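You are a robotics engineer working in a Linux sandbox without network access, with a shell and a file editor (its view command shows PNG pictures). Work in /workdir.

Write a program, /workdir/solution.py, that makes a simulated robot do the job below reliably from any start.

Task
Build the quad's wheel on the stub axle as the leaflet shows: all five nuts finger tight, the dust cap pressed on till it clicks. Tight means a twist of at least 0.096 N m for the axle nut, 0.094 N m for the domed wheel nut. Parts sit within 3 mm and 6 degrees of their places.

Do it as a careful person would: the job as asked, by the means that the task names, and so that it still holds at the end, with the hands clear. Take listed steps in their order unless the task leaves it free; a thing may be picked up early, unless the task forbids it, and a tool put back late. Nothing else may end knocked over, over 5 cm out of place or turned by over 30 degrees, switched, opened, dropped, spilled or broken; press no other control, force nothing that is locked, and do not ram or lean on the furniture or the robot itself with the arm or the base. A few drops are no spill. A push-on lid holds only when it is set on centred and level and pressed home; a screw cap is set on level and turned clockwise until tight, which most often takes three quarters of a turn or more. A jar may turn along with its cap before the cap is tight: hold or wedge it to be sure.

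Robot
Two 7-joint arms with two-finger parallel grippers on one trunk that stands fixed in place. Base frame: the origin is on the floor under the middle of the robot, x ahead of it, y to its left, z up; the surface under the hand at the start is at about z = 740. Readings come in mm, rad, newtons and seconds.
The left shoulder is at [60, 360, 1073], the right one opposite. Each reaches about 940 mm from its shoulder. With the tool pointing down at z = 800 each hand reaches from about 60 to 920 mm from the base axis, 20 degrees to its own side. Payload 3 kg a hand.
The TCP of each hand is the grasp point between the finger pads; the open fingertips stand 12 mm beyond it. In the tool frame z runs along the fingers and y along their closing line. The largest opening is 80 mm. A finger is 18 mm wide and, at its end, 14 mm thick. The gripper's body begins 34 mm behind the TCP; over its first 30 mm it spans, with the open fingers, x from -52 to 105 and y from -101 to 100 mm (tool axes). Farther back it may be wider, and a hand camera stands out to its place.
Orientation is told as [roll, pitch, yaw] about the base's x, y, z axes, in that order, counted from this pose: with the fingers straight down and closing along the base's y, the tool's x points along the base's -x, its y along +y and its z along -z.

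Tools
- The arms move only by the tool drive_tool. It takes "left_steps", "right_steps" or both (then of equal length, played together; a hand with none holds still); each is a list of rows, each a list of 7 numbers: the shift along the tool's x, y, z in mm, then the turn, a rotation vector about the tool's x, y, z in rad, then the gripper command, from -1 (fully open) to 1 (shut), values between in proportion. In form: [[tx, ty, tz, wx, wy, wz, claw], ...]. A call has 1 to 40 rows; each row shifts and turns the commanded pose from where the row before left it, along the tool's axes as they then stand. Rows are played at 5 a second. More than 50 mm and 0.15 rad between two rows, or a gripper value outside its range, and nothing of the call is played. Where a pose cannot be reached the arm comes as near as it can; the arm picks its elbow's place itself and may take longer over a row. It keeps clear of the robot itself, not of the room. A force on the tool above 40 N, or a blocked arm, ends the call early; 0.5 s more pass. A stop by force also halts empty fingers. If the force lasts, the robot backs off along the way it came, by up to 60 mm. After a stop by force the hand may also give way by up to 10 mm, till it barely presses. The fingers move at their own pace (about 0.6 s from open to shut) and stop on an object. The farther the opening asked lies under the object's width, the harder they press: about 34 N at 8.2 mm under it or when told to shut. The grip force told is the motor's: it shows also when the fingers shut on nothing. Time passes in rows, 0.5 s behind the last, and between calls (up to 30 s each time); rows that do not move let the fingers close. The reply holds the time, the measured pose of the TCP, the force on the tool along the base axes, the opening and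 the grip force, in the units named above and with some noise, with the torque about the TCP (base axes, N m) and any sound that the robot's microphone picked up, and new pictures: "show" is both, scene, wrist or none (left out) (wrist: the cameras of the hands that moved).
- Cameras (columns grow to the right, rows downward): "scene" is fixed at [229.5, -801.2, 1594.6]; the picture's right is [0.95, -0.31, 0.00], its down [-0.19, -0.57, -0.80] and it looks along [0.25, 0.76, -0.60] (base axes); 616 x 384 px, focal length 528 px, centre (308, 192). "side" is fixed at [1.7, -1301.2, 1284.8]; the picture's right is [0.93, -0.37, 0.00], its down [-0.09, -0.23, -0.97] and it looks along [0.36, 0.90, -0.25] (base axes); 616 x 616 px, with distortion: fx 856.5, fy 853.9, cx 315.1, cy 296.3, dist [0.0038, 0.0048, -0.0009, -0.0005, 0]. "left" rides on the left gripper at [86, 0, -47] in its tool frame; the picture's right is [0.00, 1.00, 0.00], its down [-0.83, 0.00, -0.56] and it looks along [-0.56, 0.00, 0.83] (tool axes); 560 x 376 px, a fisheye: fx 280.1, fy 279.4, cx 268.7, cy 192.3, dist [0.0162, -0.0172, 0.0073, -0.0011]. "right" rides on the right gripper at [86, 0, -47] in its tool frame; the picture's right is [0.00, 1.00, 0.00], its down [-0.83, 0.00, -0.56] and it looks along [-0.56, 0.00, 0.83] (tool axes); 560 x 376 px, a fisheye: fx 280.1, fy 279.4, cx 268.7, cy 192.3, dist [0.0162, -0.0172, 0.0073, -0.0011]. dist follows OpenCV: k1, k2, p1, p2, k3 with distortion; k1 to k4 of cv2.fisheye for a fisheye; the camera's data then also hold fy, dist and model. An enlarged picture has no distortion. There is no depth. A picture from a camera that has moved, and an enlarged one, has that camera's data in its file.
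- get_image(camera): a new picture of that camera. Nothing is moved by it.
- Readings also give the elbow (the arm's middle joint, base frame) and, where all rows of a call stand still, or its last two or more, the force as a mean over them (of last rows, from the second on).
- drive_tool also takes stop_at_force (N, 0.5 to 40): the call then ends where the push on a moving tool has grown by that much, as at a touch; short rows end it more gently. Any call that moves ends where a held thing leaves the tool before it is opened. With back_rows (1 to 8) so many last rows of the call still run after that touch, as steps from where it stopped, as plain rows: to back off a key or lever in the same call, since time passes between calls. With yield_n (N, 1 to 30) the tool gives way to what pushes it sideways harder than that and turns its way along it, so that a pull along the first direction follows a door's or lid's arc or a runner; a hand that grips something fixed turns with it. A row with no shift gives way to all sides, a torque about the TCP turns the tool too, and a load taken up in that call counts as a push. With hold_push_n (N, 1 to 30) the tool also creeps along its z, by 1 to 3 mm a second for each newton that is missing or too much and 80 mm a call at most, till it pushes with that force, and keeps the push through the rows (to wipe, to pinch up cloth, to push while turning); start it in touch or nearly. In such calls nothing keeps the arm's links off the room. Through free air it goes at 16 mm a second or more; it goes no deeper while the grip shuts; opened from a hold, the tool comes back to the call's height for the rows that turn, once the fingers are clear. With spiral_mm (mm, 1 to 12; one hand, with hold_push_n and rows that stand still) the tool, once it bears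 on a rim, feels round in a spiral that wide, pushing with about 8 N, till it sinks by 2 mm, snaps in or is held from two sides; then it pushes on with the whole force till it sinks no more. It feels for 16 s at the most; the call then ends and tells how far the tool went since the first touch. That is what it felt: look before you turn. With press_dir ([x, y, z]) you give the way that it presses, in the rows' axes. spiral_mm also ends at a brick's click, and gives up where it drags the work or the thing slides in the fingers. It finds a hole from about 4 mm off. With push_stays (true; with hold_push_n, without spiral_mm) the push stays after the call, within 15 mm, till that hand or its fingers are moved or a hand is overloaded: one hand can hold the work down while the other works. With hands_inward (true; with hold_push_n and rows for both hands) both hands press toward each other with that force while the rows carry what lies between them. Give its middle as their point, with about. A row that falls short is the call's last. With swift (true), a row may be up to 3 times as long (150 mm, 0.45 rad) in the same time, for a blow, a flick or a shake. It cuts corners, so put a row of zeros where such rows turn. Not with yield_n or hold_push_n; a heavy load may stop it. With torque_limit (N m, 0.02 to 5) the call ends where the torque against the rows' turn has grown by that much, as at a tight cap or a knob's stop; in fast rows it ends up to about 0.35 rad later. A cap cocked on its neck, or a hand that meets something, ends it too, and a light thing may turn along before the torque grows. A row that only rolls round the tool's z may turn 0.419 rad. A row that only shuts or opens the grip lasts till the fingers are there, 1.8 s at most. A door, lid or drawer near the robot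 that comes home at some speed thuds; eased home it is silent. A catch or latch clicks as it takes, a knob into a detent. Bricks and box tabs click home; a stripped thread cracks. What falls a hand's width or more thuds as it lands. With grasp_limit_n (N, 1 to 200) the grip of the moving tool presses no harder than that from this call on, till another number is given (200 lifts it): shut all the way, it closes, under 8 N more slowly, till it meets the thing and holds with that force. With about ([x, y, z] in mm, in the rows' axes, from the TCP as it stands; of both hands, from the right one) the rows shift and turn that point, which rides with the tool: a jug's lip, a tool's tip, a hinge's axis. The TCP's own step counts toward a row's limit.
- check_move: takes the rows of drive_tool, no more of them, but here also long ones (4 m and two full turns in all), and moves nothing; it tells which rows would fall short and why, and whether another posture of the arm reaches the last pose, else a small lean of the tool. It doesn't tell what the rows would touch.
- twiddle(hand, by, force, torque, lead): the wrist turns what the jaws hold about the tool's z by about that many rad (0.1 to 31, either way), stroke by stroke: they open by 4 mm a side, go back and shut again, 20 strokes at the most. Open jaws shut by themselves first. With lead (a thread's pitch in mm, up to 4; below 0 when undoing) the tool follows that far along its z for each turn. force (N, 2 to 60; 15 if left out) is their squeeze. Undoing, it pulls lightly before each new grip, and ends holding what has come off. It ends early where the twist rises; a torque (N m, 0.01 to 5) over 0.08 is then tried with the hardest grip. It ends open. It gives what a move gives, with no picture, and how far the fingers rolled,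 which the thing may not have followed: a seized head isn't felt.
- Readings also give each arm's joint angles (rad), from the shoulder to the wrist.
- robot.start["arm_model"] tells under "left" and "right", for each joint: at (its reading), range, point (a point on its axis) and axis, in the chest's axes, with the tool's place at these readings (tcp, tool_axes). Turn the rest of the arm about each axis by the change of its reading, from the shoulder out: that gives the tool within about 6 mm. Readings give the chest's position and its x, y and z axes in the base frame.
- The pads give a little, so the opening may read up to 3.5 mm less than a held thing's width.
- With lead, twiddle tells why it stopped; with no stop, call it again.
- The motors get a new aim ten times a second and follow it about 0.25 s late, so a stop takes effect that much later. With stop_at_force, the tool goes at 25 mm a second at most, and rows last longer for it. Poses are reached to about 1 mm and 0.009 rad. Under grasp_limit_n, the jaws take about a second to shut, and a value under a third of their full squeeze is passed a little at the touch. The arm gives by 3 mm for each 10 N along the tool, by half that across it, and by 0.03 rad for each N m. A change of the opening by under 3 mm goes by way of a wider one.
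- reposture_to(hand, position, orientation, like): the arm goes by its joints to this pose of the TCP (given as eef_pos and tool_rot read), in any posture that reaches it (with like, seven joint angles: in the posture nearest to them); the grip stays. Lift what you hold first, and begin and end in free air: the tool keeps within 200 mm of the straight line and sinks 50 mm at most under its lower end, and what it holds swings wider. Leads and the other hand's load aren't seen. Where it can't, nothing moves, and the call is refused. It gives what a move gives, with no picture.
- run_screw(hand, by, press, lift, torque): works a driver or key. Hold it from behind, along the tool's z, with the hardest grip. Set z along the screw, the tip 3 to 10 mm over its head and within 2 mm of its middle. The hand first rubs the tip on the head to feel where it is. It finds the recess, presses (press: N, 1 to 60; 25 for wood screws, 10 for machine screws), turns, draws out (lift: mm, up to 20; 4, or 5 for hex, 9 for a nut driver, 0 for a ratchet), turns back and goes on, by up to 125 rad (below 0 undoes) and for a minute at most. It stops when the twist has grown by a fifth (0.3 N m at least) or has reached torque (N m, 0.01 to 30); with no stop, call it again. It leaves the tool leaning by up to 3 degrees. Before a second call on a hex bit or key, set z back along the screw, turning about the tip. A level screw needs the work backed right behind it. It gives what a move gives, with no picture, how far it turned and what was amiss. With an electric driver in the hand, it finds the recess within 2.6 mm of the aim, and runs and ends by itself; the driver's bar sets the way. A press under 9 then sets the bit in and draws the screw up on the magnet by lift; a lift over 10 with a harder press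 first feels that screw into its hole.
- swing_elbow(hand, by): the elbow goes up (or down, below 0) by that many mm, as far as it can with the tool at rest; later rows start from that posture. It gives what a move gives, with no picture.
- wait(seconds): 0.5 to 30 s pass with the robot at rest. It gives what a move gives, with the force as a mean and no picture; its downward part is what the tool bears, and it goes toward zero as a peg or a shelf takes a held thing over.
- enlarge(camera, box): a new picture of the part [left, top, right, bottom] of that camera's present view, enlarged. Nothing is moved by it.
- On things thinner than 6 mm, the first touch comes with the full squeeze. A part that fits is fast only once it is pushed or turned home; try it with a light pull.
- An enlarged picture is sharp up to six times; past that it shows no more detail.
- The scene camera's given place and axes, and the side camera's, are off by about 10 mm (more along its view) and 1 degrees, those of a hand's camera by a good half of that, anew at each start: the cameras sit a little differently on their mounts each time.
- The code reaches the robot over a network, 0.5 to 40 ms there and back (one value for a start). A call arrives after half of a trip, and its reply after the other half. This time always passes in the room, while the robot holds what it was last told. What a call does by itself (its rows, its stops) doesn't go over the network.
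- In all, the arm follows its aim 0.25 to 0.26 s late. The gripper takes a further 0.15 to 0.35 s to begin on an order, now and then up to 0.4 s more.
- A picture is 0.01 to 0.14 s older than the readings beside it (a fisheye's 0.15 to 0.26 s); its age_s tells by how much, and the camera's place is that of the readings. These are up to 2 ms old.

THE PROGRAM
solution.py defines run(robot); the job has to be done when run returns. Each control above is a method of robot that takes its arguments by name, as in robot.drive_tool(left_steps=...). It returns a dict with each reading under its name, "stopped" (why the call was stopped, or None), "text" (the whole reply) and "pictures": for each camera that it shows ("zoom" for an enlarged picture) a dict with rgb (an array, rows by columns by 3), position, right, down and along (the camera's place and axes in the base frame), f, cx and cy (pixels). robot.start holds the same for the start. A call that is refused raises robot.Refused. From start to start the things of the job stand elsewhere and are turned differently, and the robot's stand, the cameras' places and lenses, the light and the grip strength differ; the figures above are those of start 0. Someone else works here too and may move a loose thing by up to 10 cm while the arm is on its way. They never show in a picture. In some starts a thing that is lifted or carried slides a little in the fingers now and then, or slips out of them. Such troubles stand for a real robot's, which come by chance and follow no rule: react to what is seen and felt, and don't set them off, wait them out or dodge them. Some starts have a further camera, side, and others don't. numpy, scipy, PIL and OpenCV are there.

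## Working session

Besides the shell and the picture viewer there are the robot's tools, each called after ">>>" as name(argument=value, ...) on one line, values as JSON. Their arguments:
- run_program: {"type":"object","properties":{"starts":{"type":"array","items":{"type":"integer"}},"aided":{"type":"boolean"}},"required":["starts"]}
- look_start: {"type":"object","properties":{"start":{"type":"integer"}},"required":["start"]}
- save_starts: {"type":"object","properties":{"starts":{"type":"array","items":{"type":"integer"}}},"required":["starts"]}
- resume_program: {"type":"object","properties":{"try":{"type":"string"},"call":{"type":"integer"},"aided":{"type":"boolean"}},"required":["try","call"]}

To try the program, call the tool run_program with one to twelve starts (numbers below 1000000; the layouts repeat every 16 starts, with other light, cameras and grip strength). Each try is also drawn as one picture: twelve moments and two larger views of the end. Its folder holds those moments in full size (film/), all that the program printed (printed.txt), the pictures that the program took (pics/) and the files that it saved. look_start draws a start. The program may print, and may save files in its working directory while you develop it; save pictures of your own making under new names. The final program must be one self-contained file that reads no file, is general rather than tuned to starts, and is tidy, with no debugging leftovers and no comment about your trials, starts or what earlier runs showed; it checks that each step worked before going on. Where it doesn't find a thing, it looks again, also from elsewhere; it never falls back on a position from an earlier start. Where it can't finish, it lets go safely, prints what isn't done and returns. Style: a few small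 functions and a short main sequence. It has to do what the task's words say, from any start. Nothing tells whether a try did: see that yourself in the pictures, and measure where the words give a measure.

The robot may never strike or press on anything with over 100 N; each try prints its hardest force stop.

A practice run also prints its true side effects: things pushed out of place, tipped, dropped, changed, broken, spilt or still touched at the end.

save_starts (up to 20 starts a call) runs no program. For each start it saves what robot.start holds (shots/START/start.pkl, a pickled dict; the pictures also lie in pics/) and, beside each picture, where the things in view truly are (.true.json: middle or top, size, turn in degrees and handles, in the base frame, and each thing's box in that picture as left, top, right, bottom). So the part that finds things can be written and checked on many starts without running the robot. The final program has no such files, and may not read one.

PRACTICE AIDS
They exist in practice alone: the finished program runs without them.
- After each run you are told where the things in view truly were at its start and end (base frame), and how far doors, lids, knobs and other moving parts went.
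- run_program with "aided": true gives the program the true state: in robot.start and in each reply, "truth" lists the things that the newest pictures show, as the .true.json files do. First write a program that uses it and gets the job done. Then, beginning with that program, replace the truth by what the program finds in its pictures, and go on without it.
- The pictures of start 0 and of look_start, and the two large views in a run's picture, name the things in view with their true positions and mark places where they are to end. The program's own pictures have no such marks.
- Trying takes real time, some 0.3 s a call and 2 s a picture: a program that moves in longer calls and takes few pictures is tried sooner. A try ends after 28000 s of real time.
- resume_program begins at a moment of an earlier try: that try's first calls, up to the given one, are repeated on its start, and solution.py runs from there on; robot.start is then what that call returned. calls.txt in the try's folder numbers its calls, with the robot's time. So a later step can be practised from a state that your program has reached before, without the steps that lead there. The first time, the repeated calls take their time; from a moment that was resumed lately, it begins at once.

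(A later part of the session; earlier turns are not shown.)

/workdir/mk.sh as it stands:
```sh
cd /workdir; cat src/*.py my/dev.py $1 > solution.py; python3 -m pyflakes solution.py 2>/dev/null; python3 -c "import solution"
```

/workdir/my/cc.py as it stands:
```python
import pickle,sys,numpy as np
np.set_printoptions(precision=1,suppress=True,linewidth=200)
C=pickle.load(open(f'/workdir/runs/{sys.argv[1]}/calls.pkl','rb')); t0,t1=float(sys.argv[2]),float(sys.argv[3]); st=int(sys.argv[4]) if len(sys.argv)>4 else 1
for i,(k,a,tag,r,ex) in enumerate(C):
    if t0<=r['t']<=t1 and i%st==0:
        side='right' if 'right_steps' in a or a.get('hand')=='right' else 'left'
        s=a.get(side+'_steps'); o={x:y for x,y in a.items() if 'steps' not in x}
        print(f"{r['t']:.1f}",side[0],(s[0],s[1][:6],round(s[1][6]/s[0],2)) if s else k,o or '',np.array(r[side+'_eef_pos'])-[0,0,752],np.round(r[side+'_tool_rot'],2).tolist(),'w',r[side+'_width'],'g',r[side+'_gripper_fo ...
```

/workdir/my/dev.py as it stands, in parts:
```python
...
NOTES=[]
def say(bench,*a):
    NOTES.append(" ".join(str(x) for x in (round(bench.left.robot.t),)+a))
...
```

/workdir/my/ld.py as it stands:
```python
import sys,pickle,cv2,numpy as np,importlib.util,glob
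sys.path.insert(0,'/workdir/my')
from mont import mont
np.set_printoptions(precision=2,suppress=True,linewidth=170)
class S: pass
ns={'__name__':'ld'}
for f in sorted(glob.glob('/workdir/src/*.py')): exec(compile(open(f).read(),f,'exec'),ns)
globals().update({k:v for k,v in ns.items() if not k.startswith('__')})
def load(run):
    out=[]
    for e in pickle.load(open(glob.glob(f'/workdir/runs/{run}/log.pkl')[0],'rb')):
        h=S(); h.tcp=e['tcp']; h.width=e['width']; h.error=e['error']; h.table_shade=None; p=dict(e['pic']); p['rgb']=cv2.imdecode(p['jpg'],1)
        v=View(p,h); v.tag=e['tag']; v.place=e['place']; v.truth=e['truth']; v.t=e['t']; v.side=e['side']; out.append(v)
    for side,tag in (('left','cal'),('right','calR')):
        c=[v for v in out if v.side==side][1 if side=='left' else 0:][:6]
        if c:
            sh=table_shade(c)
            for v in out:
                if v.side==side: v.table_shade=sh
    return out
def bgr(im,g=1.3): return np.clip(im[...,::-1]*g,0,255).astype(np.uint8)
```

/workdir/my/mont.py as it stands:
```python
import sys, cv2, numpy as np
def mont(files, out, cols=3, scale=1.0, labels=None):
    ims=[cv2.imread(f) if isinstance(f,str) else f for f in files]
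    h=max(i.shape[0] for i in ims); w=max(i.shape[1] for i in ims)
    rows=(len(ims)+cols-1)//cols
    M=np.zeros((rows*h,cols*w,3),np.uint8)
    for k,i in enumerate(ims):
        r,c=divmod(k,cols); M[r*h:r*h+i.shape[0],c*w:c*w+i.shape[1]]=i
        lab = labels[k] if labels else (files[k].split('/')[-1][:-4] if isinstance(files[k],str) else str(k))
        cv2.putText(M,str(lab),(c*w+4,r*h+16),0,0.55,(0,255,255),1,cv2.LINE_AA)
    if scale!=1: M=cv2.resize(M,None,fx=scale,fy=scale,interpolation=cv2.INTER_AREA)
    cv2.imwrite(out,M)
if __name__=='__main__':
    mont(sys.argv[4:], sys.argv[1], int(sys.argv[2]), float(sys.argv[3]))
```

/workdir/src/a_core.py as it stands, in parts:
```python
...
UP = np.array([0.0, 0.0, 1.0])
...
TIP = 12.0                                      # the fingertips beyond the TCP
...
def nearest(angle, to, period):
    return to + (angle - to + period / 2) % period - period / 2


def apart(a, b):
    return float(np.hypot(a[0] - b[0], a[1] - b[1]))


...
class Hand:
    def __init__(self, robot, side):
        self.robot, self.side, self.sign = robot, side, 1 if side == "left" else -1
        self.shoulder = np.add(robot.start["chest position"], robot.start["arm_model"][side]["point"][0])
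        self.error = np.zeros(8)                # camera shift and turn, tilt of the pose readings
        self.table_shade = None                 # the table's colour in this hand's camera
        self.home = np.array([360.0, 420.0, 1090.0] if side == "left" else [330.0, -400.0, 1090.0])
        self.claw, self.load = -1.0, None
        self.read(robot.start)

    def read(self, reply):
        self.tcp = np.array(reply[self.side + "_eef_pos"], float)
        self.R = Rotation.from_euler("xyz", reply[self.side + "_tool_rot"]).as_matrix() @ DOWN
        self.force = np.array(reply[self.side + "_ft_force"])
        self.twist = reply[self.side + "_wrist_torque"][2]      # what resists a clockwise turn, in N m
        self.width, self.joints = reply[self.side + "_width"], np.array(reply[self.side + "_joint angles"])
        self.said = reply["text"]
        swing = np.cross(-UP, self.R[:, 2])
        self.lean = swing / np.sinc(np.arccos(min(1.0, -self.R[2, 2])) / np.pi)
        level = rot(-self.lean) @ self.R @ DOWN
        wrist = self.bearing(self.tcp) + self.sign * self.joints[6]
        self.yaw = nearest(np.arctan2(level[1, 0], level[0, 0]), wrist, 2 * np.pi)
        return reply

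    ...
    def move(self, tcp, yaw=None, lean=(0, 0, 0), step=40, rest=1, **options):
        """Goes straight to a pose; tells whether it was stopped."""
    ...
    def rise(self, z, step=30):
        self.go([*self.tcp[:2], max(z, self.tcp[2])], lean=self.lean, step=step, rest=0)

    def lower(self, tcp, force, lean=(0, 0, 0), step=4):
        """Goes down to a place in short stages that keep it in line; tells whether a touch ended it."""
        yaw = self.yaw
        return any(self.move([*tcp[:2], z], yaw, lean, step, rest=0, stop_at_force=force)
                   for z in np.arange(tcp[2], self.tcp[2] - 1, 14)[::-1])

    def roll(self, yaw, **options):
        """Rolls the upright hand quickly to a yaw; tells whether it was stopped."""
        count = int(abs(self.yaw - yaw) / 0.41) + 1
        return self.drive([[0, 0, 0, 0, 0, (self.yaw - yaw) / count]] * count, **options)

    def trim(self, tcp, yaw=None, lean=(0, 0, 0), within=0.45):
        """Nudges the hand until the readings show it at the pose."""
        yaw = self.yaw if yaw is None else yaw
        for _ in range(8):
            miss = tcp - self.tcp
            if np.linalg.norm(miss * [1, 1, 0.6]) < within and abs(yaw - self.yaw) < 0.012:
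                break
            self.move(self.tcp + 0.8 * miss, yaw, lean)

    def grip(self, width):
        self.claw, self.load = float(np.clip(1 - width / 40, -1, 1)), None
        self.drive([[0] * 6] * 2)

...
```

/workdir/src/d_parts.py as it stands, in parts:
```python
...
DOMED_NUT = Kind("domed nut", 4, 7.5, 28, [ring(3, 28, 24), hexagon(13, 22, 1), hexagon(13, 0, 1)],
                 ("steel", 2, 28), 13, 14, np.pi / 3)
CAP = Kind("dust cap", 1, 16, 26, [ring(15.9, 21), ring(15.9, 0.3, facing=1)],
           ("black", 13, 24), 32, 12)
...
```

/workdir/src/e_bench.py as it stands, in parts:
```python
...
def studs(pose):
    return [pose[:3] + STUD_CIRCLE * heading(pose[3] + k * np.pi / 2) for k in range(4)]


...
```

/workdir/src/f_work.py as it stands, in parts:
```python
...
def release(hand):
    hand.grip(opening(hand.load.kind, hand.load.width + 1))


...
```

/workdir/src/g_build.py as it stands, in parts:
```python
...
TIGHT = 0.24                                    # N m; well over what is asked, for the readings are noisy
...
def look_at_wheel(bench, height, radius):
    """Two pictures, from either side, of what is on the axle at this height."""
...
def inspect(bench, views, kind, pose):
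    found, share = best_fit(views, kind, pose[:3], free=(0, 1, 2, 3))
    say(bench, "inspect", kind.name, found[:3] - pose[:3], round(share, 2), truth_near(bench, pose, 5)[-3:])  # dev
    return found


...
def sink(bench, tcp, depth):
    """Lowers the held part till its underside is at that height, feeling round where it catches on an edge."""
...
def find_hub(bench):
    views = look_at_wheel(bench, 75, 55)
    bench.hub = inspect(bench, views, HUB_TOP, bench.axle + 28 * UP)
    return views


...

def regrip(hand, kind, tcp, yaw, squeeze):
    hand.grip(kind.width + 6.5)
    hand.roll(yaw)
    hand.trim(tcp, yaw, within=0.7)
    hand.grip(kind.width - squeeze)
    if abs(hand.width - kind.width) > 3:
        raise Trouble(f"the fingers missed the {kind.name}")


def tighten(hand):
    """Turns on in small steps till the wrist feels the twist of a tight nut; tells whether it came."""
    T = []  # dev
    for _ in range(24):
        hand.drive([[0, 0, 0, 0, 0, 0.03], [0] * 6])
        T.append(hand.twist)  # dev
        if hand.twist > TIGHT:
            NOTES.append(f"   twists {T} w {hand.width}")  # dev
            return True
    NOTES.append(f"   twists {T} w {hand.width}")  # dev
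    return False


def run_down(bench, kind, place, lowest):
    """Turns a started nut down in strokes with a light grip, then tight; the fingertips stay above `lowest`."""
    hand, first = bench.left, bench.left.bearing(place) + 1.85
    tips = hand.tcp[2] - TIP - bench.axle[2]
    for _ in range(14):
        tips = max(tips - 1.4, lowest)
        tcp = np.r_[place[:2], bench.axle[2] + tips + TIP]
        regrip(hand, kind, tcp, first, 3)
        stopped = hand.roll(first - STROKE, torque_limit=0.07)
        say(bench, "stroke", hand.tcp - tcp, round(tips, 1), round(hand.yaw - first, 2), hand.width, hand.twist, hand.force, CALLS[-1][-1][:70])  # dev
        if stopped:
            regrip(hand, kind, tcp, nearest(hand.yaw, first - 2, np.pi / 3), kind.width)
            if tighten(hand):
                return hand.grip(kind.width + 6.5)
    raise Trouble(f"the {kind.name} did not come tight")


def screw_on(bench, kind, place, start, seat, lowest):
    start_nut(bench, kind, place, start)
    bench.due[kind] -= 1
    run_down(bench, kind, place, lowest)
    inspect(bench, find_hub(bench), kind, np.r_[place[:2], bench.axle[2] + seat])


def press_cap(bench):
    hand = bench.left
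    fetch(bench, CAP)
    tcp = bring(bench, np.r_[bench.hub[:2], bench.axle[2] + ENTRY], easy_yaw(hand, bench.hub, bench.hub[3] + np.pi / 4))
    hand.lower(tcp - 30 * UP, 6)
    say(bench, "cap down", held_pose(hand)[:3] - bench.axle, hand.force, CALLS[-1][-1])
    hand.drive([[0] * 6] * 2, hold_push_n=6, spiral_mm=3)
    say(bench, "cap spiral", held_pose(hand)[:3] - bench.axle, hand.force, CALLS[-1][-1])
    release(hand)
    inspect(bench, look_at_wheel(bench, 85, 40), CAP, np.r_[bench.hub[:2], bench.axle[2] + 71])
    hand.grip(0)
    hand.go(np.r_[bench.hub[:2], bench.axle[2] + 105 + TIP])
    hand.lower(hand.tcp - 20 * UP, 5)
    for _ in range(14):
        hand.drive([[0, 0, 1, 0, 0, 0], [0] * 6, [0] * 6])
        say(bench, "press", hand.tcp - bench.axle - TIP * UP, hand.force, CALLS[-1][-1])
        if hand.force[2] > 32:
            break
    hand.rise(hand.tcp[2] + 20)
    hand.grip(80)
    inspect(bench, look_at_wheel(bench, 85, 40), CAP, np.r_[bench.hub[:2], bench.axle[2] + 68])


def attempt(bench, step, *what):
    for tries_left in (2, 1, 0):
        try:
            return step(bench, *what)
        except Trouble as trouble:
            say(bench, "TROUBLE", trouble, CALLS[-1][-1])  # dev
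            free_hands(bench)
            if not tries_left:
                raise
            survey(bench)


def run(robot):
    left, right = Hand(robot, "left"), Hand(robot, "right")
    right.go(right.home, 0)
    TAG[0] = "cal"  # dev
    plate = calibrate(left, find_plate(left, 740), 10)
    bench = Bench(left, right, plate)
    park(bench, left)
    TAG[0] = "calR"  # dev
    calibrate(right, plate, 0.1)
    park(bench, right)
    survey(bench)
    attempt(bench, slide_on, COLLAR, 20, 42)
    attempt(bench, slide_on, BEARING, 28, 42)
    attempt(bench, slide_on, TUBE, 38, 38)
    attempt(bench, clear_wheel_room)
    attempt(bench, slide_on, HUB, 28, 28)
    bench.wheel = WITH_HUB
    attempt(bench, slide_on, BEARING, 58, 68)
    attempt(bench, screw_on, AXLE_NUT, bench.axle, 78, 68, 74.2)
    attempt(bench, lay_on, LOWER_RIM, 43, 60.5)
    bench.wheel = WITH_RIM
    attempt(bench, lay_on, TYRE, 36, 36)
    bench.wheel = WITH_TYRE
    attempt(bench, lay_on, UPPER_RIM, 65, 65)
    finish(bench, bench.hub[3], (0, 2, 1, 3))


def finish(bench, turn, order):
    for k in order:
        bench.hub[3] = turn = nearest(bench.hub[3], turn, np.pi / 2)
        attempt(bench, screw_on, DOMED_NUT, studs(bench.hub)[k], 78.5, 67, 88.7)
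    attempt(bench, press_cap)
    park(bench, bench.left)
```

```bash
cd /workdir; python3 - <<'E'
import pickle
C=pickle.load(open('/workdir/runs/021_start0/calls.pkl','rb'))
for c in C:
    if 'heard' in c[3]: print(c[3]['t'],c[3]['heard'],c[1],c[4])
print([ (c[3]['t'],c[3]["left joints allow a turn about the tool's z of"]) for c in C if "left joints allow a turn about the tool's z of" in c[3]][:3])
E
python3 my/cc.py 021_start0 1482 1503;  python3 my/cc.py 021_start0 1516 1519; python3 - <<'E'
import sys; sys.path.insert(0,'/workdir/my')
from ld import *
V=load('021_start0')
S=[v for v in V if v.tag.startswith('wheel') or v.tag=='held dust cap']
mont([cv2.resize(bgr(v.rgb),(380,380)) for v in [S[2],S[3],S[8],S[9]]+S[-5:-1]],'/workdir/my/m1.png',4,1)
E
```

```text
1501.0 snap {'left_steps': (4, [0.47, 1.59, 13.7, -0.0, 0.0, -0.0, 4.0]), 'stop_at_force': 5} heard: snap | stopped in row 3 (left hand): the force on the tool changed by as much as was asked; the commanded pose now lies on the row's line, as far along as the tool got
[(822.6, [3.84, -2.967]), (823.9, [3.491, -2.269]), (829.6, [1.396, -6.109])]
1482.5 l (1, [-0.41, 0.01, 2.0, 0.0, 0.01, 0.0], 1.0) {'stop_at_force': 6} [638.8 245.5  97.7] [0.0, 0.0, -1.01] w 31.0 g 33.7 F [-0.1, -0.5, 0.0] T 0.0 
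1483.8 l (4, [0.07, -0.51, 14.7, 0.0, -0.01, 0.0], 1.0) {'stop_at_force': 6} [638.  245.3  82. ] [-0.0, 0.0, -1.01] w 31.0 g 33.8 F [0.1, 0.7, 0.3] T -0.01 
1484.9 l (4, [-0.14, 0.32, 13.0, -0.0, 0.0, 0.0], 1.0) {'stop_at_force': 6} [638.7 245.6  80.8] [-0.0, 0.0, -1.01] w 31.0 g 33.6 F [-0.3, -0.2, 0.1] T 0.01 stopped in row 3 (left hand): the force on the tool changed by as much as was asked; the commanded pose now li
1490.9 l (2, [0.0, 0.0, 0.0, 0.0, 0.0, 0.0], 1.0) {'hold_push_n': 6, 'spiral_mm': 3} [636.1 244.6  81.2] [0.01, -0.0, -1.01] w 31.0 g 33.5 F [0.9, 0.1, 0.1] T 0.02 the left tool went since the first touch: [-2.3, -1.4, 0.2] | stopped in row 2 (left hand): it sank and bears 
1492.2 l (2, [0.0, 0.0, 0.0, 0.0, 0.0, 0.0], -0.1)  [636.1 244.6  81.2] [0.01, -0.0, -1.01] w 44.2 g 0.0 F [0.1, -0.2, 1.0] T -0.01 
1493.3 l (3, [-0.21, 0.42, -41.64, 0.0, -0.0, -0.0], -0.1)  [635.1 244.3 122.3] [0.01, -0.01, -1.01] w 44.2 g 0.1 F [-0.3, 0.1, 0.0] T -0.02 
1494.8 l (5, [-26.01, -52.39, -15.42, 0.01, 0.01, 0.0], -0.1)  [604.  191.8 137.4] [-0.0, 0.0, -1.01] w 44.2 g 0.0 F [-0.5, -0.1, 0.1] T 0.03 
1496.6 l (6, [2.05, 111.72, -0.35, -0.0, -0.01, 0.0], -0.1)  [698.9 254.3 137.7] [-0.0, -0.0, -1.01] w 44.2 g 0.1 F [-0.6, 0.0, -0.2] T -0.02 
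1498.0 l (2, [0.0, 0.0, 0.0, 0.0, 0.0, 0.0], 1.0)  [698.9 254.3 137.8] [-0.0, -0.0, -1.01] w 0.0 g 25.4 F [-0.1, -0.9, -0.5] T 0.05 
1499.1 l (3, [25.16, -56.03, 32.97, -0.0, 0.0, 0.0], 1.0)  [639.  246.7 104.9] [0.0, 0.0, -1.01] w 0.0 g 26.0 F [0.8, -0.6, 0.5] T -0.01 
1500.0 l (2, [-0.0, -0.02, 6.0, 0.0, -0.0, -0.0], 1.0) {'stop_at_force': 5} [637.9 245.5  98.6] [-0.0, -0.0, -1.01] w 0.0 g 25.8 F [-0.3, 0.4, 0.5] T 0.01 
1501.0 l (4, [0.47, 1.59, 13.7, -0.0, 0.0, -0.0], 1.0) {'stop_at_force': 5} [638.6 247.   95.5] [-0.0, -0.0, -1.01] w 0.0 g 26.2 F [-0.7, -0.9, 1.0] T -0.01 heard: snap | stopped in row 3 (left hand): the force on the tool changed by as much as was asked; the command
1502.2 l (3, [0.0, 0.0, 1.0, 0.0, 0.0, 0.0], 1.0)  [638.7 247.   95.5] [-0.0, -0.0, -1.01] w 0.0 g 25.5 F [-1.3, 0.6, 2.9] T 0.02 
1516.5 l (3, [0.0, 0.0, 1.0, 0.0, 0.0, 0.0], 1.0)  [639.6 246.6  95.7] [0.0, -0.01, -1.01] w 0.0 g 26.0 F [-3.9, 1.4, 25.9] T 0.03 
1517.2 l (1, [-0.22, 0.06, -20.0, 0.0, -0.0, 0.0], 1.0)  [638.6 248.3 101.9] [-0.0, 0.0, -1.01] w 0.0 g 25.9 F [0.4, 0.5, 0.0] T 0.03 
1518.7 l (2, [0.0, 0.0, 0.0, 0.0, 0.0, 0.0], -1.0)  [638.7 248.4 102. ] [-0.0, 0.0, -1.01] w 80.1 g 0.0 F [-0.1, 0.0, -0.9] T 0.0 
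```

View /workdir/my/m1.png

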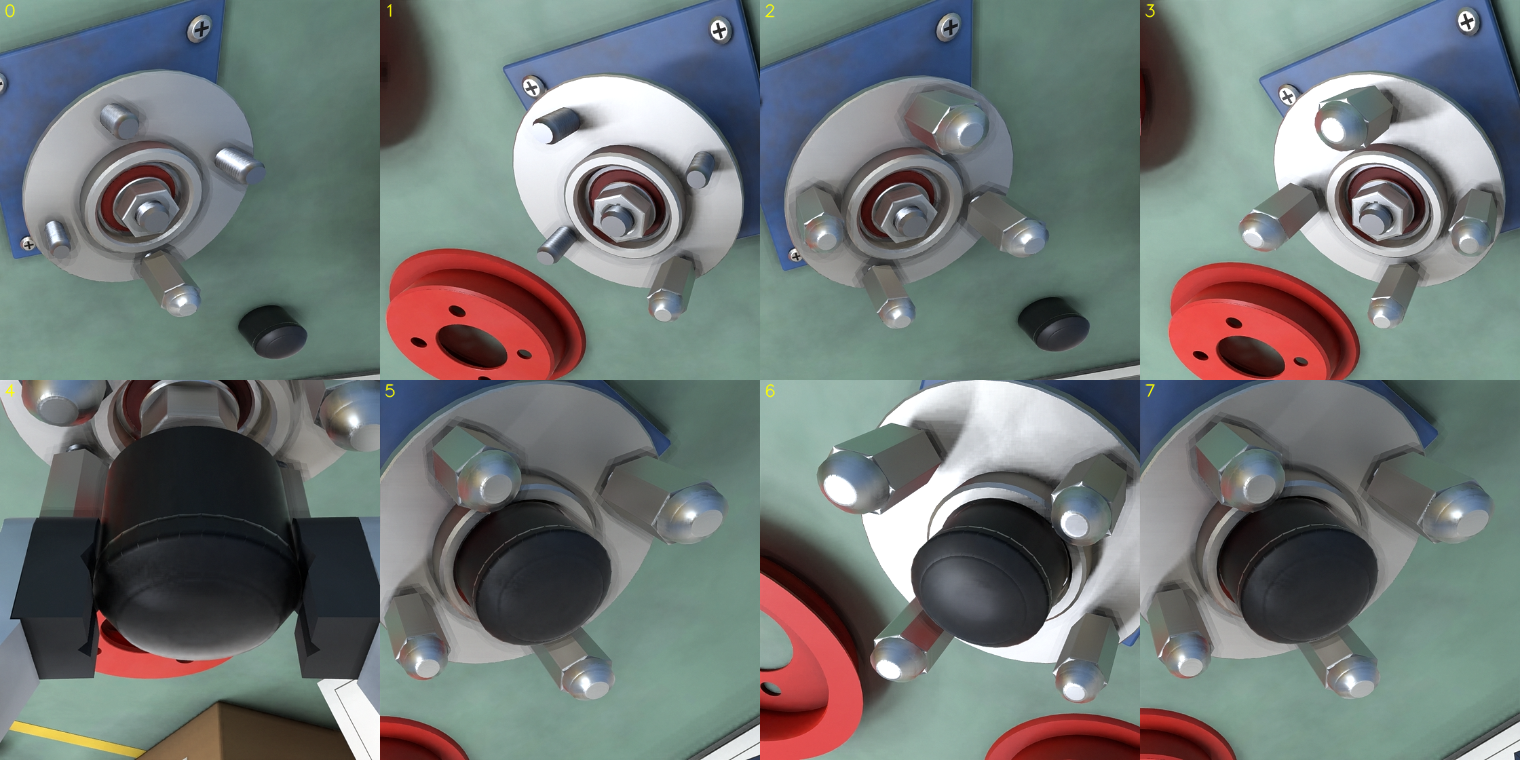

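```bash
cd /workdir; python3 - <<'E'
p='src/a_core.py'; s=open(p).read()
s=s.replace('''        self.said = reply["text"]
''','''        self.heard += str(reply.get("heard", ""))
''').replace('''        self.claw, self.load = -1.0, None
''','''        self.claw, self.load, self.heard = -1.0, None, ""
''')
s=s.replace("np.linalg.norm(miss * [1, 1, 0.6]) < within","max(np.hypot(*miss[:2]), abs(miss[2])) < within")
open(p,'w').write(s)
p='src/d_parts.py'; s=open(p).read()
s=s.replace('("steel", 2, 28), 13, 14,','("steel", 2, 28), 13, 16,')
open(p,'w').write(s)
p='src/g_build.py'; s=open(p).read()
s=s.replace('''def regrip(hand, kind, tcp, yaw, squeeze):
    hand.grip(kind.width + 6.5)
    hand.roll(yaw)
    hand.trim(tcp, yaw, within=0.7)
''','''def regrip(hand, kind, tcp, yaw, squeeze, within):
    hand.grip(kind.width + 6.5)
    hand.roll(yaw)
    hand.trim(tcp, yaw, within=within)
''')
s=s.replace('''def tighten(hand):''','''def tighten(hand, kind):''')
s=s.replace('''        if hand.twist > TIGHT:
            NOTES.append(f"   twists {T} w {hand.width}")  # dev
            return True
    NOTES.append(f"   twists {T} w {hand.width}")  # dev
    return False
''','''        if hand.twist > TIGHT or hand.width < kind.width - 1.8:
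            break
    NOTES.append(f"   twists {T} w {hand.width} z {hand.tcp[2] - 752:.1f} F {hand.force}")  # dev
    return hand.twist > TIGHT
''')
s=s.replace('''        tips = max(tips - 1.4, lowest)
        tcp = np.r_[place[:2], bench.axle[2] + tips + TIP]
        regrip(hand, kind, tcp, first, 3)
''','''        tips = max(tips - 1.4, lowest + 0.7)
        tcp = np.r_[place[:2], bench.axle[2] + tips + TIP]
        regrip(hand, kind, tcp, first, 3, 0.9)
''')
s=s.replace('''            regrip(hand, kind, tcp, nearest(hand.yaw, first - 2, np.pi / 3), kind.width)
            if tighten(hand):''','''            regrip(hand, kind, tcp - 0.7 * UP, nearest(hand.yaw, first - 2, np.pi / 3), kind.width, 0.45)
            if tighten(hand, kind):''')
s=s.replace('''    inspect(bench, find_hub(bench), kind, np.r_[place[:2], bench.axle[2] + seat])
''','''    views = find_hub(bench)
    place = min(studs(bench.hub) + [bench.axle], key=lambda stud: apart(stud, place))
    inspect(bench, views, kind, np.r_[place[:2], bench.axle[2] + seat])
''')
a=s.index('    hand.lower(tcp - 30 * UP, 6)'); b=s.index('def attempt(')
s=s[:a]+'''    hand.heard = ""
    sink(bench, tcp, 69)
    release(hand)
    bench.due[CAP] -= 1
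    say(bench, "cap down", hand.heard)  # dev
    hand.rise(bench.axle[2] + 102 + TIP)
    hand.grip(0)
    top = np.r_[bench.hub[:2], bench.axle[2] + 100 + TIP]
    hand.trim(top, within=1)
    hand.move(top - 15 * UP, step=1.5, stop_at_force=25)
    say(bench, "press", hand.tcp - bench.axle - TIP * UP, hand.force, CALLS[-1][-1][:100], hand.heard)  # dev
    hand.rise(top[2] + 20)
    hand.grip(80)
    inspect(bench, look_at_wheel(bench, 85, 40), CAP, np.r_[bench.hub[:2], bench.axle[2] + 69])


'''+s[b:]
s=s.replace("78.5, 67, 88.7)","75, 68, 88)").replace("78, 68, 74.2)","78, 68.5, 74.2)")
open(p,'w').write(s)
E
sh mk.sh
```

```text
(no output)
```

>>> run_program(starts=[2,3,8,13], aided=true)

```text
start 2: the program crashed; ended at 733 s after 479 calls; force stops 0; side effects: whl axle nut is still touched; picture: runs/022_start2/film.png
truly, at the start (base frame, mm): brass collar middle [766.0, 240.0, 744.0], turned -161.0 degrees; distance tube middle [461.0, 354.0, 750.0], turned 11.0 degrees; wheel bearing middle [508.0, 245.0, 745.0], turned 177.0 degrees; wheel bearing middle [472.0, 191.0, 745.0], turned 24.0 degrees; wheel hub middle [517.0, -77.0, 766.0], turned -96.0 degrees; red rim half middle [732.0, 60.0, 751.0], turned -86.0 degrees; red rim half middle [573.0, 62.0, 751.0], turned -87.0 degrees; knobbly tyre middle [671.0, 468.0, 769.0], turned 97.0 degrees; axle nut middle [543.0, 176.0, 745.0], turned -15.0 degrees; domed wheel nut middle [553.0, 214.0, 754.0], turned 86.0 degrees; domed wheel nut middle [442.0, 104.0, 754.0], turned -175.0 degrees; domed wheel nut middle [751.0, 177.0, 754.0], turned 9.0 degrees; domed wheel nut middle [660.0, -61.0, 754.0], turned 43.0 degrees; black dust cap middle [760.0, -98.0, 753.0],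 turned 128.0 degrees; brass brush holder middle [461.0, -162.0, 747.0], turned -10.0 degrees; brass brush holder middle [521.0, -162.0, 747.0], turned 5.0 degrees
truly, at the end (base frame, mm): brass collar middle [638.0, 245.0, 764.0], turned -163.0 degrees; distance tube middle [638.0, 245.0, 788.0], turned -2.0 degrees; wheel bearing middle [638.0, 245.0, 773.0], turned -170.0 degrees; wheel bearing middle [643.0, 254.0, 814.0], turned -21.0 degrees; wheel hub middle [640.0, 249.0, 797.0], turned -50.0 degrees; red rim half middle [732.0, 60.0, 751.0], turned -86.0 degrees; red rim half middle [573.0, 62.0, 751.0], turned -87.0 degrees; knobbly tyre middle [671.0, 468.0, 769.0], turned 97.0 degrees; axle nut middle [635.0, 247.0, 834.0], turned 64.0 degrees; domed wheel nut middle [498.0, 345.0, 754.0], turned 102.0 degrees; domed wheel nut middle [442.0, 104.0, 754.0], turned -175.0 degrees; domed wheel nut middle [470.0, 281.0, 754.0], turned 13.0 degrees; domed wheel nut middle [660.0, -61.0, 754.0], turned 43.0 degrees; black dust cap middle [760.0, -98.0, 753.0], turned 128.0 degrees; wheel leaflet middle [953.0, 251.0, 873.0], turned -85.0 degrees; motor bearing middle [458.0, -397.0, 745.0], turned -90.0 degrees
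t 733.4
Traceback (most recent call last):
  File "solution.py", line 985, in attempt
    return step(bench, *what)
  File "solution.py", line 954, in screw_on
    start_nut(bench, kind, place, start)
    ~~~~~~~~~^^^^^^^^^^^^^^^^^^^^^^^^^^^
  File "solution.py", line 905, in start_nut
    sink(bench, tcp, start)
    ~~~~^^^^^^^^^^^^^^^^^^^
  File "solution.py", line 870, in sink
    raise Trouble(f"the {hand.load.kind.name} did not go down")
<run_path>.Trouble: the axle nut did not go down

During handling of the above exception, another exception occurred:

Traceback (most recent call last):
  File "solution.py", line 1061, in run
    try: _run(robot)
         ~~~~^^^^^^^
  File "solution.py", line 1012, in run
    attempt(bench, screw_on, AXLE_NUT, bench.axle, 78, 68.5, 74.2)
    ~~~~~~~^^^^^^^^^^^^^^^^^^^^^^^^^^^^^^^^^^^^^^^^^^^^^^^^^^^^^^^
  File "solution.py", line 988, in attempt
    free_hands(bench)
    ~~~~~~~~~~^^^^^^^
  File "solution.py", line 813, in free_hands
    set_down(bench, hand, bench.free_spot(part, grasp))
                          ~~~~~~~~~~~~~~~^^^^^^^^^^^^^
  File "solution.py", line 647, in free_spot
    raise Trouble(f"there is no free spot for the {kind.name}")
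<run_path>.Trouble: there is no free spot for the axle nut

start 3: the program crashed; ended at 74 s after 39 calls; force stops 0; side effects: none; picture: runs/022_start3/film.png
truly, at the start (base frame, mm): brass collar middle [536.0, 207.0, 744.0], turned 136.0 degrees; distance tube middle [527.0, 268.0, 750.0], turned 161.0 degrees; wheel bearing middle [513.0, 410.0, 745.0], turned -174.0 degrees; wheel bearing middle [578.0, -157.0, 745.0], turned -164.0 degrees; wheel hub middle [803.0, -133.0, 766.0], turned 176.0 degrees; red rim half middle [826.0, 77.0, 751.0], turned -100.0 degrees; red rim half middle [659.0, -37.0, 751.0], turned -96.0 degrees; knobbly tyre middle [736.0, 382.0, 769.0], turned 157.0 degrees; axle nut middle [569.0, 396.0, 745.0], turned 100.0 degrees; domed wheel nut middle [495.0, 42.0, 754.0], turned 151.0 degrees; domed wheel nut middle [511.0, 125.0, 754.0], turned -87.0 degrees; domed wheel nut middle [577.0, 150.0, 754.0], turned -106.0 degrees; domed wheel nut middle [707.0, -154.0, 754.0], turned -157.0 degrees; black dust cap middle [702.0, 77.0, 753.0], turned 89.0 degrees; copper-wound armature middle [748.0, -237.0, 809.0], turned -90.0 degrees; brass brush holder middle [571.0, -266.0, 747.0], turned -20.0 degrees
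truly, at the end (base frame, mm): brass collar middle [536.0, 207.0, 744.0], turned 136.0 degrees; distance tube middle [527.0, 268.0, 750.0], turned 161.0 degrees; wheel bearing middle [513.0, 410.0, 745.0], turned -174.0 degrees; wheel bearing middle [578.0, -157.0, 745.0], turned -164.0 degrees; wheel hub middle [803.0, -133.0, 766.0], turned 176.0 degrees; red rim half middle [826.0, 77.0, 751.0], turned -100.0 degrees; red rim half middle [659.0, -37.0, 751.0], turned -96.0 degrees; knobbly tyre middle [736.0, 382.0, 769.0], turned 157.0 degrees; axle nut middle [569.0, 396.0, 745.0], turned 100.0 degrees; domed wheel nut middle [495.0, 42.0, 754.0], turned 151.0 degrees; domed wheel nut middle [511.0, 125.0, 754.0], turned -87.0 degrees; domed wheel nut middle [577.0, 150.0, 754.0], turned -106.0 degrees; domed wheel nut middle [707.0, -154.0, 754.0], turned -157.0 degrees; black dust cap middle [702.0, 77.0, 753.0], turned 89.0 degrees; wheel leaflet middle [1020.0, 194.0, 873.0], turned -92.0 degrees; motor bearing middle [508.0, -382.0, 745.0], turned -90.0 degrees
t 74.0
Traceback (most recent call last):
  File "solution.py", line 1061, in run
    try: _run(robot)
         ~~~~^^^^^^^
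  File "solution.py", line 1004, in run
    survey(bench)
    ~~~~~~^^^^^^^
  File "solution.py", line 673, in survey
    if hand.point_camera(middle, distance, *pose):
       ~~~~~~~~~~~~~~~~~^^^^^^^^^^^^^^^^^^^^^^^^^
  File "solution.py", line 208, in point_camera
    self.go(*pose, rest=3)
    ~~~~~~~^^^^^^^^^^^^^^^
  File "solution.py", line 152, in go
    raise Trouble(f"the {self.side} arm was stopped on its way")
<run_path>.Trouble: the left arm was stopped on its way

start 8: the program crashed; ended at 471 s after 319 calls; force stops 0; side effects: none; picture: runs/022_start8/film.png
truly, at the start (base frame, mm): brass collar middle [632.0, -51.0, 744.0], turned -155.0 degrees; distance tube middle [891.0, 300.0, 750.0], turned 119.0 degrees; wheel bearing middle [899.0, 176.0, 745.0], turned -129.0 degrees; wheel bearing middle [686.0, -104.0, 745.0], turned -117.0 degrees; wheel hub middle [818.0, -66.0, 766.0], turned -11.0 degrees; red rim half middle [843.0, 65.0, 751.0], turned -90.0 degrees; red rim half middle [685.0, 49.0, 751.0], turned -86.0 degrees; knobbly tyre middle [698.0, 463.0, 769.0], turned 67.0 degrees; axle nut middle [662.0, 184.0, 745.0], turned 22.0 degrees; domed wheel nut middle [541.0, 33.0, 754.0], turned -133.0 degrees; domed wheel nut middle [673.0, -42.0, 754.0], turned -169.0 degrees; domed wheel nut middle [558.0, 116.0, 754.0], turned 167.0 degrees; domed wheel nut middle [618.0, 170.0, 754.0], turned 2.0 degrees; black dust cap middle [606.0, 226.0, 753.0], turned 109.0 degrees; copper-wound armature middle [798.0, -187.0, 809.0], turned -90.0 degrees; brass brush holder middle [621.0, -162.0, 747.0], turned 5.0 degrees
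truly, at the end (base frame, mm): brass collar middle [738.0, 245.0, 764.0], turned -157.0 degrees; distance tube middle [738.0, 245.0, 788.0], turned 115.0 degrees; wheel bearing middle [933.0, 181.0, 745.0], turned -80.0 degrees; wheel bearing middle [738.0, 245.0, 773.0], turned -90.0 degrees; wheel hub middle [818.0, -66.0, 766.0], turned -11.0 degrees; red rim half middle [843.0, 65.0, 751.0], turned -90.0 degrees; red rim half middle [685.0, 49.0, 751.0], turned -86.0 degrees; knobbly tyre middle [698.0, 463.0, 769.0], turned 67.0 degrees; axle nut middle [662.0, 184.0, 745.0], turned 22.0 degrees; domed wheel nut middle [541.0, 33.0, 754.0], turned -133.0 degrees; domed wheel nut middle [673.0, -42.0, 754.0], turned -169.0 degrees; domed wheel nut middle [558.0, 116.0, 754.0], turned 167.0 degrees; domed wheel nut middle [618.0, 170.0, 754.0], turned 2.0 degrees; black dust cap middle [606.0, 226.0, 753.0], turned 109.0 degrees; wheel leaflet middle [1052.0, 264.0, 873.0], turned -93.0 degrees; motor bearing middle [558.0, -397.0, 745.0], turned -90.0 degrees
t 471.2
Traceback (most recent call last):
  File "solution.py", line 1061, in run
    try: _run(robot)
         ~~~~^^^^^^^
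  File "solution.py", line 1008, in run
    attempt(bench, clear_wheel_room)
    ~~~~~~~^^^^^^^^^^^^^^^^^^^^^^^^^
  File "solution.py", line 985, in attempt
    return step(bench, *what)
  File "solution.py", line 805, in clear_wheel_room
    ferry(bench, part)
    ~~~~~^^^^^^^^^^^^^
  File "solution.py", line 774, in ferry
    raise Trouble(f"no hand can get at the {part.kind.name}")
<run_path>.Trouble: no hand can get at the wheel bearing

start 13: the program crashed; ended at 73 s after 39 calls; force stops 0; side effects: none; picture: runs/022_start13/film.png
truly, at the start (base frame, mm): brass collar middle [665.0, 320.0, 744.0], turned -78.0 degrees; distance tube middle [660.0, 109.0, 750.0], turned -112.0 degrees; wheel bearing middle [671.0, -2.0, 745.0], turned -137.0 degrees; wheel bearing middle [598.0, -53.0, 745.0], turned -172.0 degrees; wheel hub middle [747.0, -125.0, 766.0], turned -85.0 degrees; red rim half middle [788.0, 7.0, 751.0], turned -95.0 degrees; red rim half middle [794.0, 209.0, 751.0], turned 102.0 degrees; knobbly tyre middle [699.0, 465.0, 769.0], turned 0.0 degrees; axle nut middle [624.0, 323.0, 745.0], turned 94.0 degrees; domed wheel nut middle [643.0, 61.0, 754.0], turned -176.0 degrees; domed wheel nut middle [608.0, 96.0, 754.0], turned 51.0 degrees; domed wheel nut middle [650.0, -172.0, 754.0], turned -70.0 degrees; domed wheel nut middle [547.0, 139.0, 754.0], turned 74.0 degrees; black dust cap middle [532.0, 85.0, 753.0], turned 114.0 degrees; brass brush holder middle [511.0, -211.0, 747.0], turned -10.0 degrees; brass brush holder middle [571.0, -212.0, 747.0], turned 5.0 degrees
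truly, at the end (base frame, mm): brass collar middle [665.0, 320.0, 744.0], turned -78.0 degrees; distance tube middle [660.0, 109.0, 750.0], turned -112.0 degrees; wheel bearing middle [671.0, -2.0, 745.0], turned -137.0 degrees; wheel bearing middle [598.0, -53.0, 745.0], turned -172.0 degrees; wheel hub middle [747.0, -125.0, 766.0], turned -85.0 degrees; red rim half middle [788.0, 7.0, 751.0], turned -95.0 degrees; red rim half middle [794.0, 209.0, 751.0], turned 102.0 degrees; knobbly tyre middle [699.0, 465.0, 769.0], turned 0.0 degrees; axle nut middle [624.0, 323.0, 745.0], turned 94.0 degrees; domed wheel nut middle [643.0, 61.0, 754.0], turned -176.0 degrees; domed wheel nut middle [608.0, 96.0, 754.0], turned 51.0 degrees; domed wheel nut middle [650.0, -172.0, 754.0], turned -70.0 degrees; domed wheel nut middle [547.0, 139.0, 754.0], turned 74.0 degrees; black dust cap middle [532.0, 85.0, 753.0], turned 114.0 degrees; wheel leaflet middle [1008.0, 181.0, 873.0], turned -93.0 degrees; motor bearing middle [508.0, -382.0, 745.0], turned -90.0 degrees
t 72.6
Traceback (most recent call last):
  File "solution.py", line 1061, in run
    try: _run(robot)
         ~~~~^^^^^^^
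  File "solution.py", line 1004, in run
    survey(bench)
    ~~~~~~^^^^^^^
  File "solution.py", line 673, in survey
    if hand.point_camera(middle, distance, *pose):
       ~~~~~~~~~~~~~~~~~^^^^^^^^^^^^^^^^^^^^^^^^^
  File "solution.py", line 208, in point_camera
    self.go(*pose, rest=3)
    ~~~~~~~^^^^^^^^^^^^^^^
  File "solution.py", line 152, in go
    raise Trouble(f"the {self.side} arm was stopped on its way")
<run_path>.Trouble: the left arm was stopped on its way
```

```bash
cd /workdir; python3 my/cc.py 022_start3 62 80 | cut -c1-330; python3 - <<'E'
import pickle
for r in ('3','13'):
    C=pickle.load(open(f'/workdir/runs/022_start{r}/calls.pkl','rb'))
    for c in C[-4:]: print(c[3]['t'],c[3]['left_joint angles'],c[3]['left_elbow'],c[3]['right_eef_pos'],c[3]['right_elbow'])
E
echo; cut -c1-250 runs/022_start8/notes.txt; echo; cut -c1-270 runs/022_start2/notes.txt | tail -32
```

```text
64.5 r (31, [217.96, 220.63, -326.35, -0.23, 0.09, 3.83], -1.0)  [ 330.2 -400.7  338.3] [-0.0, -0.0, -0.0] w 80.0 g 0.2 F [0.0, 0.1, 1.2] T 0.02 
65.4 l (2, [0.0, 0.0, 0.0, 0.0, 0.0, 0.0], -1.0)  [360.3 418.9 337.6] [-0.0, -0.0, 0.0] w 80.4 g 0.1 F [-1.4, 0.6, -0.1] T -0.04 
68.4 l (12, [-327.54, -223.92, 70.59, -0.0, 0.01, 0.0], -1.0)  [690.5 192.1 265.8] [0.0, 0.0, 0.0] w 80.4 g 0.1 F [-0.2, 0.0, 0.5] T -0.04 
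72.2 l (30, [138.25, 46.9, 56.33, -0.39, 0.02, 3.05], -1.0)  [721.3 320.2 247.9] [0.32, 0.08, -1.69] w 80.4 g 0.1 F [-0.2, 0.0, -0.3] T -0.01 the left forearm leant on something, up to 19 N | stops so far: 1 | stopped in row 17 (left hand): the arm was
74.0 l (15, [79.86, -48.39, 33.35, -0.16, 0.19, 1.35], -1.0)  [723.3 320.5 249.6] [0.33, 0.11, -1.78] w 80.4 g 0.2 F [0.0, 0.3, -0.5] T -0.01 the left forearm leant on something, up to 41 N | hardest press of base, trunk or arm so far: 40 N | stops so 
65.4 [-0.607, -0.862, 0.354, 2.723, 0.284, 1.258, -0.459] [-79.0, 228.7, 1337.7] [330.6, -400.3, 1090.1] [-76.4, -144.0, 1276.3]
68.4 [-0.435, 0.497, 0.822, 1.7, -0.398, 1.122, 0.504] [268.0, 392.1, 1324.6] [330.6, -400.3, 1090.1] [-76.4, -144.0, 1276.3]
72.2 [-0.887, 0.522, 1.038, 1.944, -0.784, 0.71, -1.133] [239.7, 466.0, 1325.4] [330.9, -400.4, 1090.1] [-74.3, -144.0, 1274.3]
74.0 [-0.852, 0.49, 0.993, 1.951, -0.759, 0.675, -1.239] [237.3, 453.8, 1330.9] [330.7, -400.0, 1090.3] [-74.3, -144.0, 1274.3]
64.1 [-0.606, -0.864, 0.358, 2.716, 0.278, 1.269, -0.454] [-80.1, 225.7, 1338.0] [332.1, -398.8, 1092.6] [-94.8, -173.9, 1294.5]
67.0 [-0.438, 0.49, 0.815, 1.703, -0.393, 1.121, 0.492] [265.8, 390.1, 1325.1] [332.0, -398.7, 1092.6] [-92.1, -172.2, 1291.9]
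70.9 [-0.878, 0.524, 1.025, 1.944, -0.791, 0.693, -1.148] [239.8, 464.6, 1324.2] [332.0, -398.7, 1092.6] [-91.7, -174.3, 1293.6]
72.6 [-0.84, 0.49, 0.976, 1.95, -0.766, 0.658, -1.26] [238.8, 457.3, 1331.0] [331.8, -398.7, 1093.1] [-91.7, -174.3, 1293.6]

CAL left [ -2.84   3.61   4.72   7.59 -11.3    6.32   0.51   1.36 737.41 244.99 740.79   1.57] 7 27 27.0 0.32
CAL right [  2.17  -7.11   9.47   1.57  -2.77   7.2    0.92   3.46 737.43 244.95 740.77   1.57] 4 15 13.5 0.81
90 survey: missing []
120 hover brass collar left [632.09 -51.17] [ 0.41 -0.02  0.    0.  ] 0.96 gap 13.1 lean 0.0 [('s collar', [632.0, -51.0], 0.0, -155.0, 0)]
133 TROUBLE the brass collar slipped out of the fingers heard: thud
171 survey: missing []
204 hover brass collar left [608.05  25.68] [ 0.3  -0.25  0.    0.  ] 0.97 gap 7.9 lean 0.0 [('s collar', [608.0, 26.0], 0.0, -177.0, 180)]
225 held brass collar [-0.18  0.13  0.  ] 0.0 0.87 w 20.5 [('s collar', [738.0, 245.0], 87.0, -156.0, 180)]
230 sink [-0.26 -0.38 -0.5 ] [-0.9  0.5  0.2]
236 inspect brass collar [ 0.03 -0.06  0.83] 0.52 [('s collar', [738.0, 245.0], 20.0, -157.0, 180)]
247 hover wheel bearing left [ 684.36 -104.28] [-0.72 -0.33  0.    0.  ] 0.95 gap 16.5 lean 0.0 [(' bearing', [686.0, -104.0], 0.0, -117.0, 0)]
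265 held wheel bearing [-0.42  0.14 -0.  ] 0.0 0.77 w 31.0 [(' bearing', [738.0, 245.0], 87.0, -90.0, 0)]
270 sink [-0.33  0.09 -1.  ] [-3.   1.6  1.3]
276 inspect wheel bearing [ 0.02  0.18 -0.67] 0.71 [('s collar', [738.0, 245.0], 20.0, -157.0, 180), (' bearing', [738.0, 245.0], 28.0, -90.0, 0)]
284 hover distance tube left [889.98 300.28] [ 0.34 -0.27  0.    0.  ] 0.92 gap 29.6 lean 0.25 [('nce tube', [891.0, 300.0], 0.0, 119.0, 0)]
321 hover distance tube left [578.57 298.59] [-0.09  0.32  0.    0.  ] 0.88 gap 12.8 lean 0.0 [('nce tube', [579.0, 298.0], 0.0, 117.0, 0)]
340 held distance tube [-0.36  0.08  0.  ] 0.0 0.63 w 17.3 [(' bearing', [738.0, 245.0], 28.0, -90.0, 0)]
345 sink [ 0.38  0.01 -0.1 ] [0.1 1.1 1.5]
351 inspect distance tube [ 0.36 -0.11 -0.63] 0.77 [('s collar', [738.0, 245.0], 20.0, -157.0, 180), ('nce tube', [738.0, 245.0], 38.0, 115.0, 0), (' bearing', [738.0, 245.0], 28.0, -90.0, 0)]
358 hover wheel bearing left [897.32 175.95] [-0.6   0.06  0.    0.  ] 0.99 gap 11.8 lean 0.5 [(' bearing', [899.0, 176.0], 0.0, -129.0, 0)]
365 width 0.0
367 TROUBLE the fingers missed the wheel bearing 
401 survey: missing []
401 TROUBLE no hand can get at the wheel bearing 
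453 survey: missing []
453 TROUBLE no hand can get at the wheel bearing 

386 sink [ 0.53 -0.78  8.1 ] [-0.1  0.2  0. ]
404 spiral [0.13 1.12 6.6 ] [-1.2 -0.1  6.2] the left tool went since the first touch: [-0.1, 0.7, -1.4]
404 sink [0.43 1.02 7.1 ] [-0.8 -0.1  2.7]
411 spiral [-2.17 -0.48  7.8 ] [1.1 1.4 0.9] the left tool went since the first touch: [-2.5, -1.5, 0.9] | stopped in row 2 (left hand): it sank and bears again, or is held from two sides; the commanded pose is now 
412 sink [-1.37  0.12  8.1 ] [ 0.2 -0.2  0.7]
412 TROUBLE the wheel bearing did not go down stopped in row 3 (left hand): the force on the tool changed by as much as was asked; the commanded pose now lies on the row's line, as far along as the tool got
462 survey: missing []
488 hover wheel bearing left [758.   262.79] [-0.26  0.2   0.    0.  ] 0.96 gap 19.4 lean 0.0 [(' bearing', [759.0, 262.0], 0.0, 35.0, 0)]
504 held wheel bearing [-0.01  0.07  0.  ] 0.0 0.88 w 30.1 [('heel hub', [638.0, 244.0], 28.0, -63.0, 0)]
506 sink [-0.6   0.71  8.2 ] [ 0.7 -0.1 -0.5]
524 spiral [-2.2   0.31  4.1 ] [-0.1 -2.1  5.3] the left tool went since the first touch: [-2.4, -1.3, -4.0]
524 sink [-2.2   0.61  3.7 ] [ 1.5 -0.7  0.1]
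530 spiral [0.4  0.71 3.6 ] [-0.7 -0.6  0.2] the left tool went since the first touch: [2.7, -0.2, 0.1] | stopped in row 2 (left hand): it sank and bears again, or is held from two sides; the commanded pose is now t
531 sink [0.6  0.51 3.6 ] [-1.8 -0.1  1. ]
531 TROUBLE the wheel bearing did not go down stopped in row 2 (left hand): the force on the tool changed by as much as was asked; the commanded pose now lies on the row's line, as far along as the tool got
581 survey: missing []
607 hover wheel bearing left [758.18 263.35] [-0.71  0.29  0.    0.  ] 0.93 gap 20.1 lean 0.0 [(' bearing', [759.0, 263.0], 0.0, 31.0, 0)]
626 held wheel bearing [-0.31  0.13 -0.  ] 0.0 0.88 w 30.3 [('heel hub', [639.0, 246.0], 28.0, -59.0, 0)]
629 sink [ 0.36 -0.49  8.5 ] [-0.2 -0.1  0.9]
640 spiral [0.76 1.01 3.4 ] [-1.5 -1.   1.4] the left tool went since the first touch: [0.1, 1.3, -4.7] | stopped in row 2 (left hand): it sank and bears again, or is held from two sides; the commanded pose is now t
641 sink [0.86 0.81 3.5 ] [-1.2  0.2  1.5]
658 spiral [-2.24  1.01  1.6 ] [ 3.3 -5.   4.5] the left tool went since the first touch: [-2.9, 0.3, -2.1]
659 sink [-1.74  1.31  1.6 ] [0.3 0.4 0.8]
664 inspect wheel bearing [-0.81 -0.05  1.65] 0.26 [('nce tube', [638.0, 245.0], 38.0, -6.0, 0), (' bearing', [638.0, 245.0], 28.0, -171.0, 0), ('heel hub', [640.0, 248.0], 24.0, -51.0, 6)]
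674 hover axle nut left [542.9  176.65] [ 0.4   0.02  0.   -0.27] 1.0 gap 17.1 lean 0.0 [('axle nut', [543.0, 176.0], 0.0, -15.0, 0)]
697 held axle nut [-1.22  0.25 -0.  ] -0.05 0.66 w 16.4 [('axle nut', [637.0, 246.0], 86.0, 64.0, 8)]
698 sink [-0.66  0.3   8.2 ] [-0.9  0.5  2.5]
715 spiral [-2.36 -0.1   8.3 ] [-0.8 -2.4  5.6] the left tool went since the first touch: [-2.0, -0.6, 0.0]
716 sink [-2.26  0.8   8.6 ] [-0.5  0.   3.2]
732 spiral [-3.26  1.5   8.4 ] [-1.6 -4.2  7. ] the left tool went since the first touch: [-1.3, 0.8, -0.1]
733 sink [-2.46  1.7   8.7 ] [-0.2  0.3  2.2]
733 TROUBLE the axle nut did not go down stopped in row 3 (left hand): the force on the tool changed by as much as was asked; the commanded pose now lies on the row's line, as far along as the tool got
```

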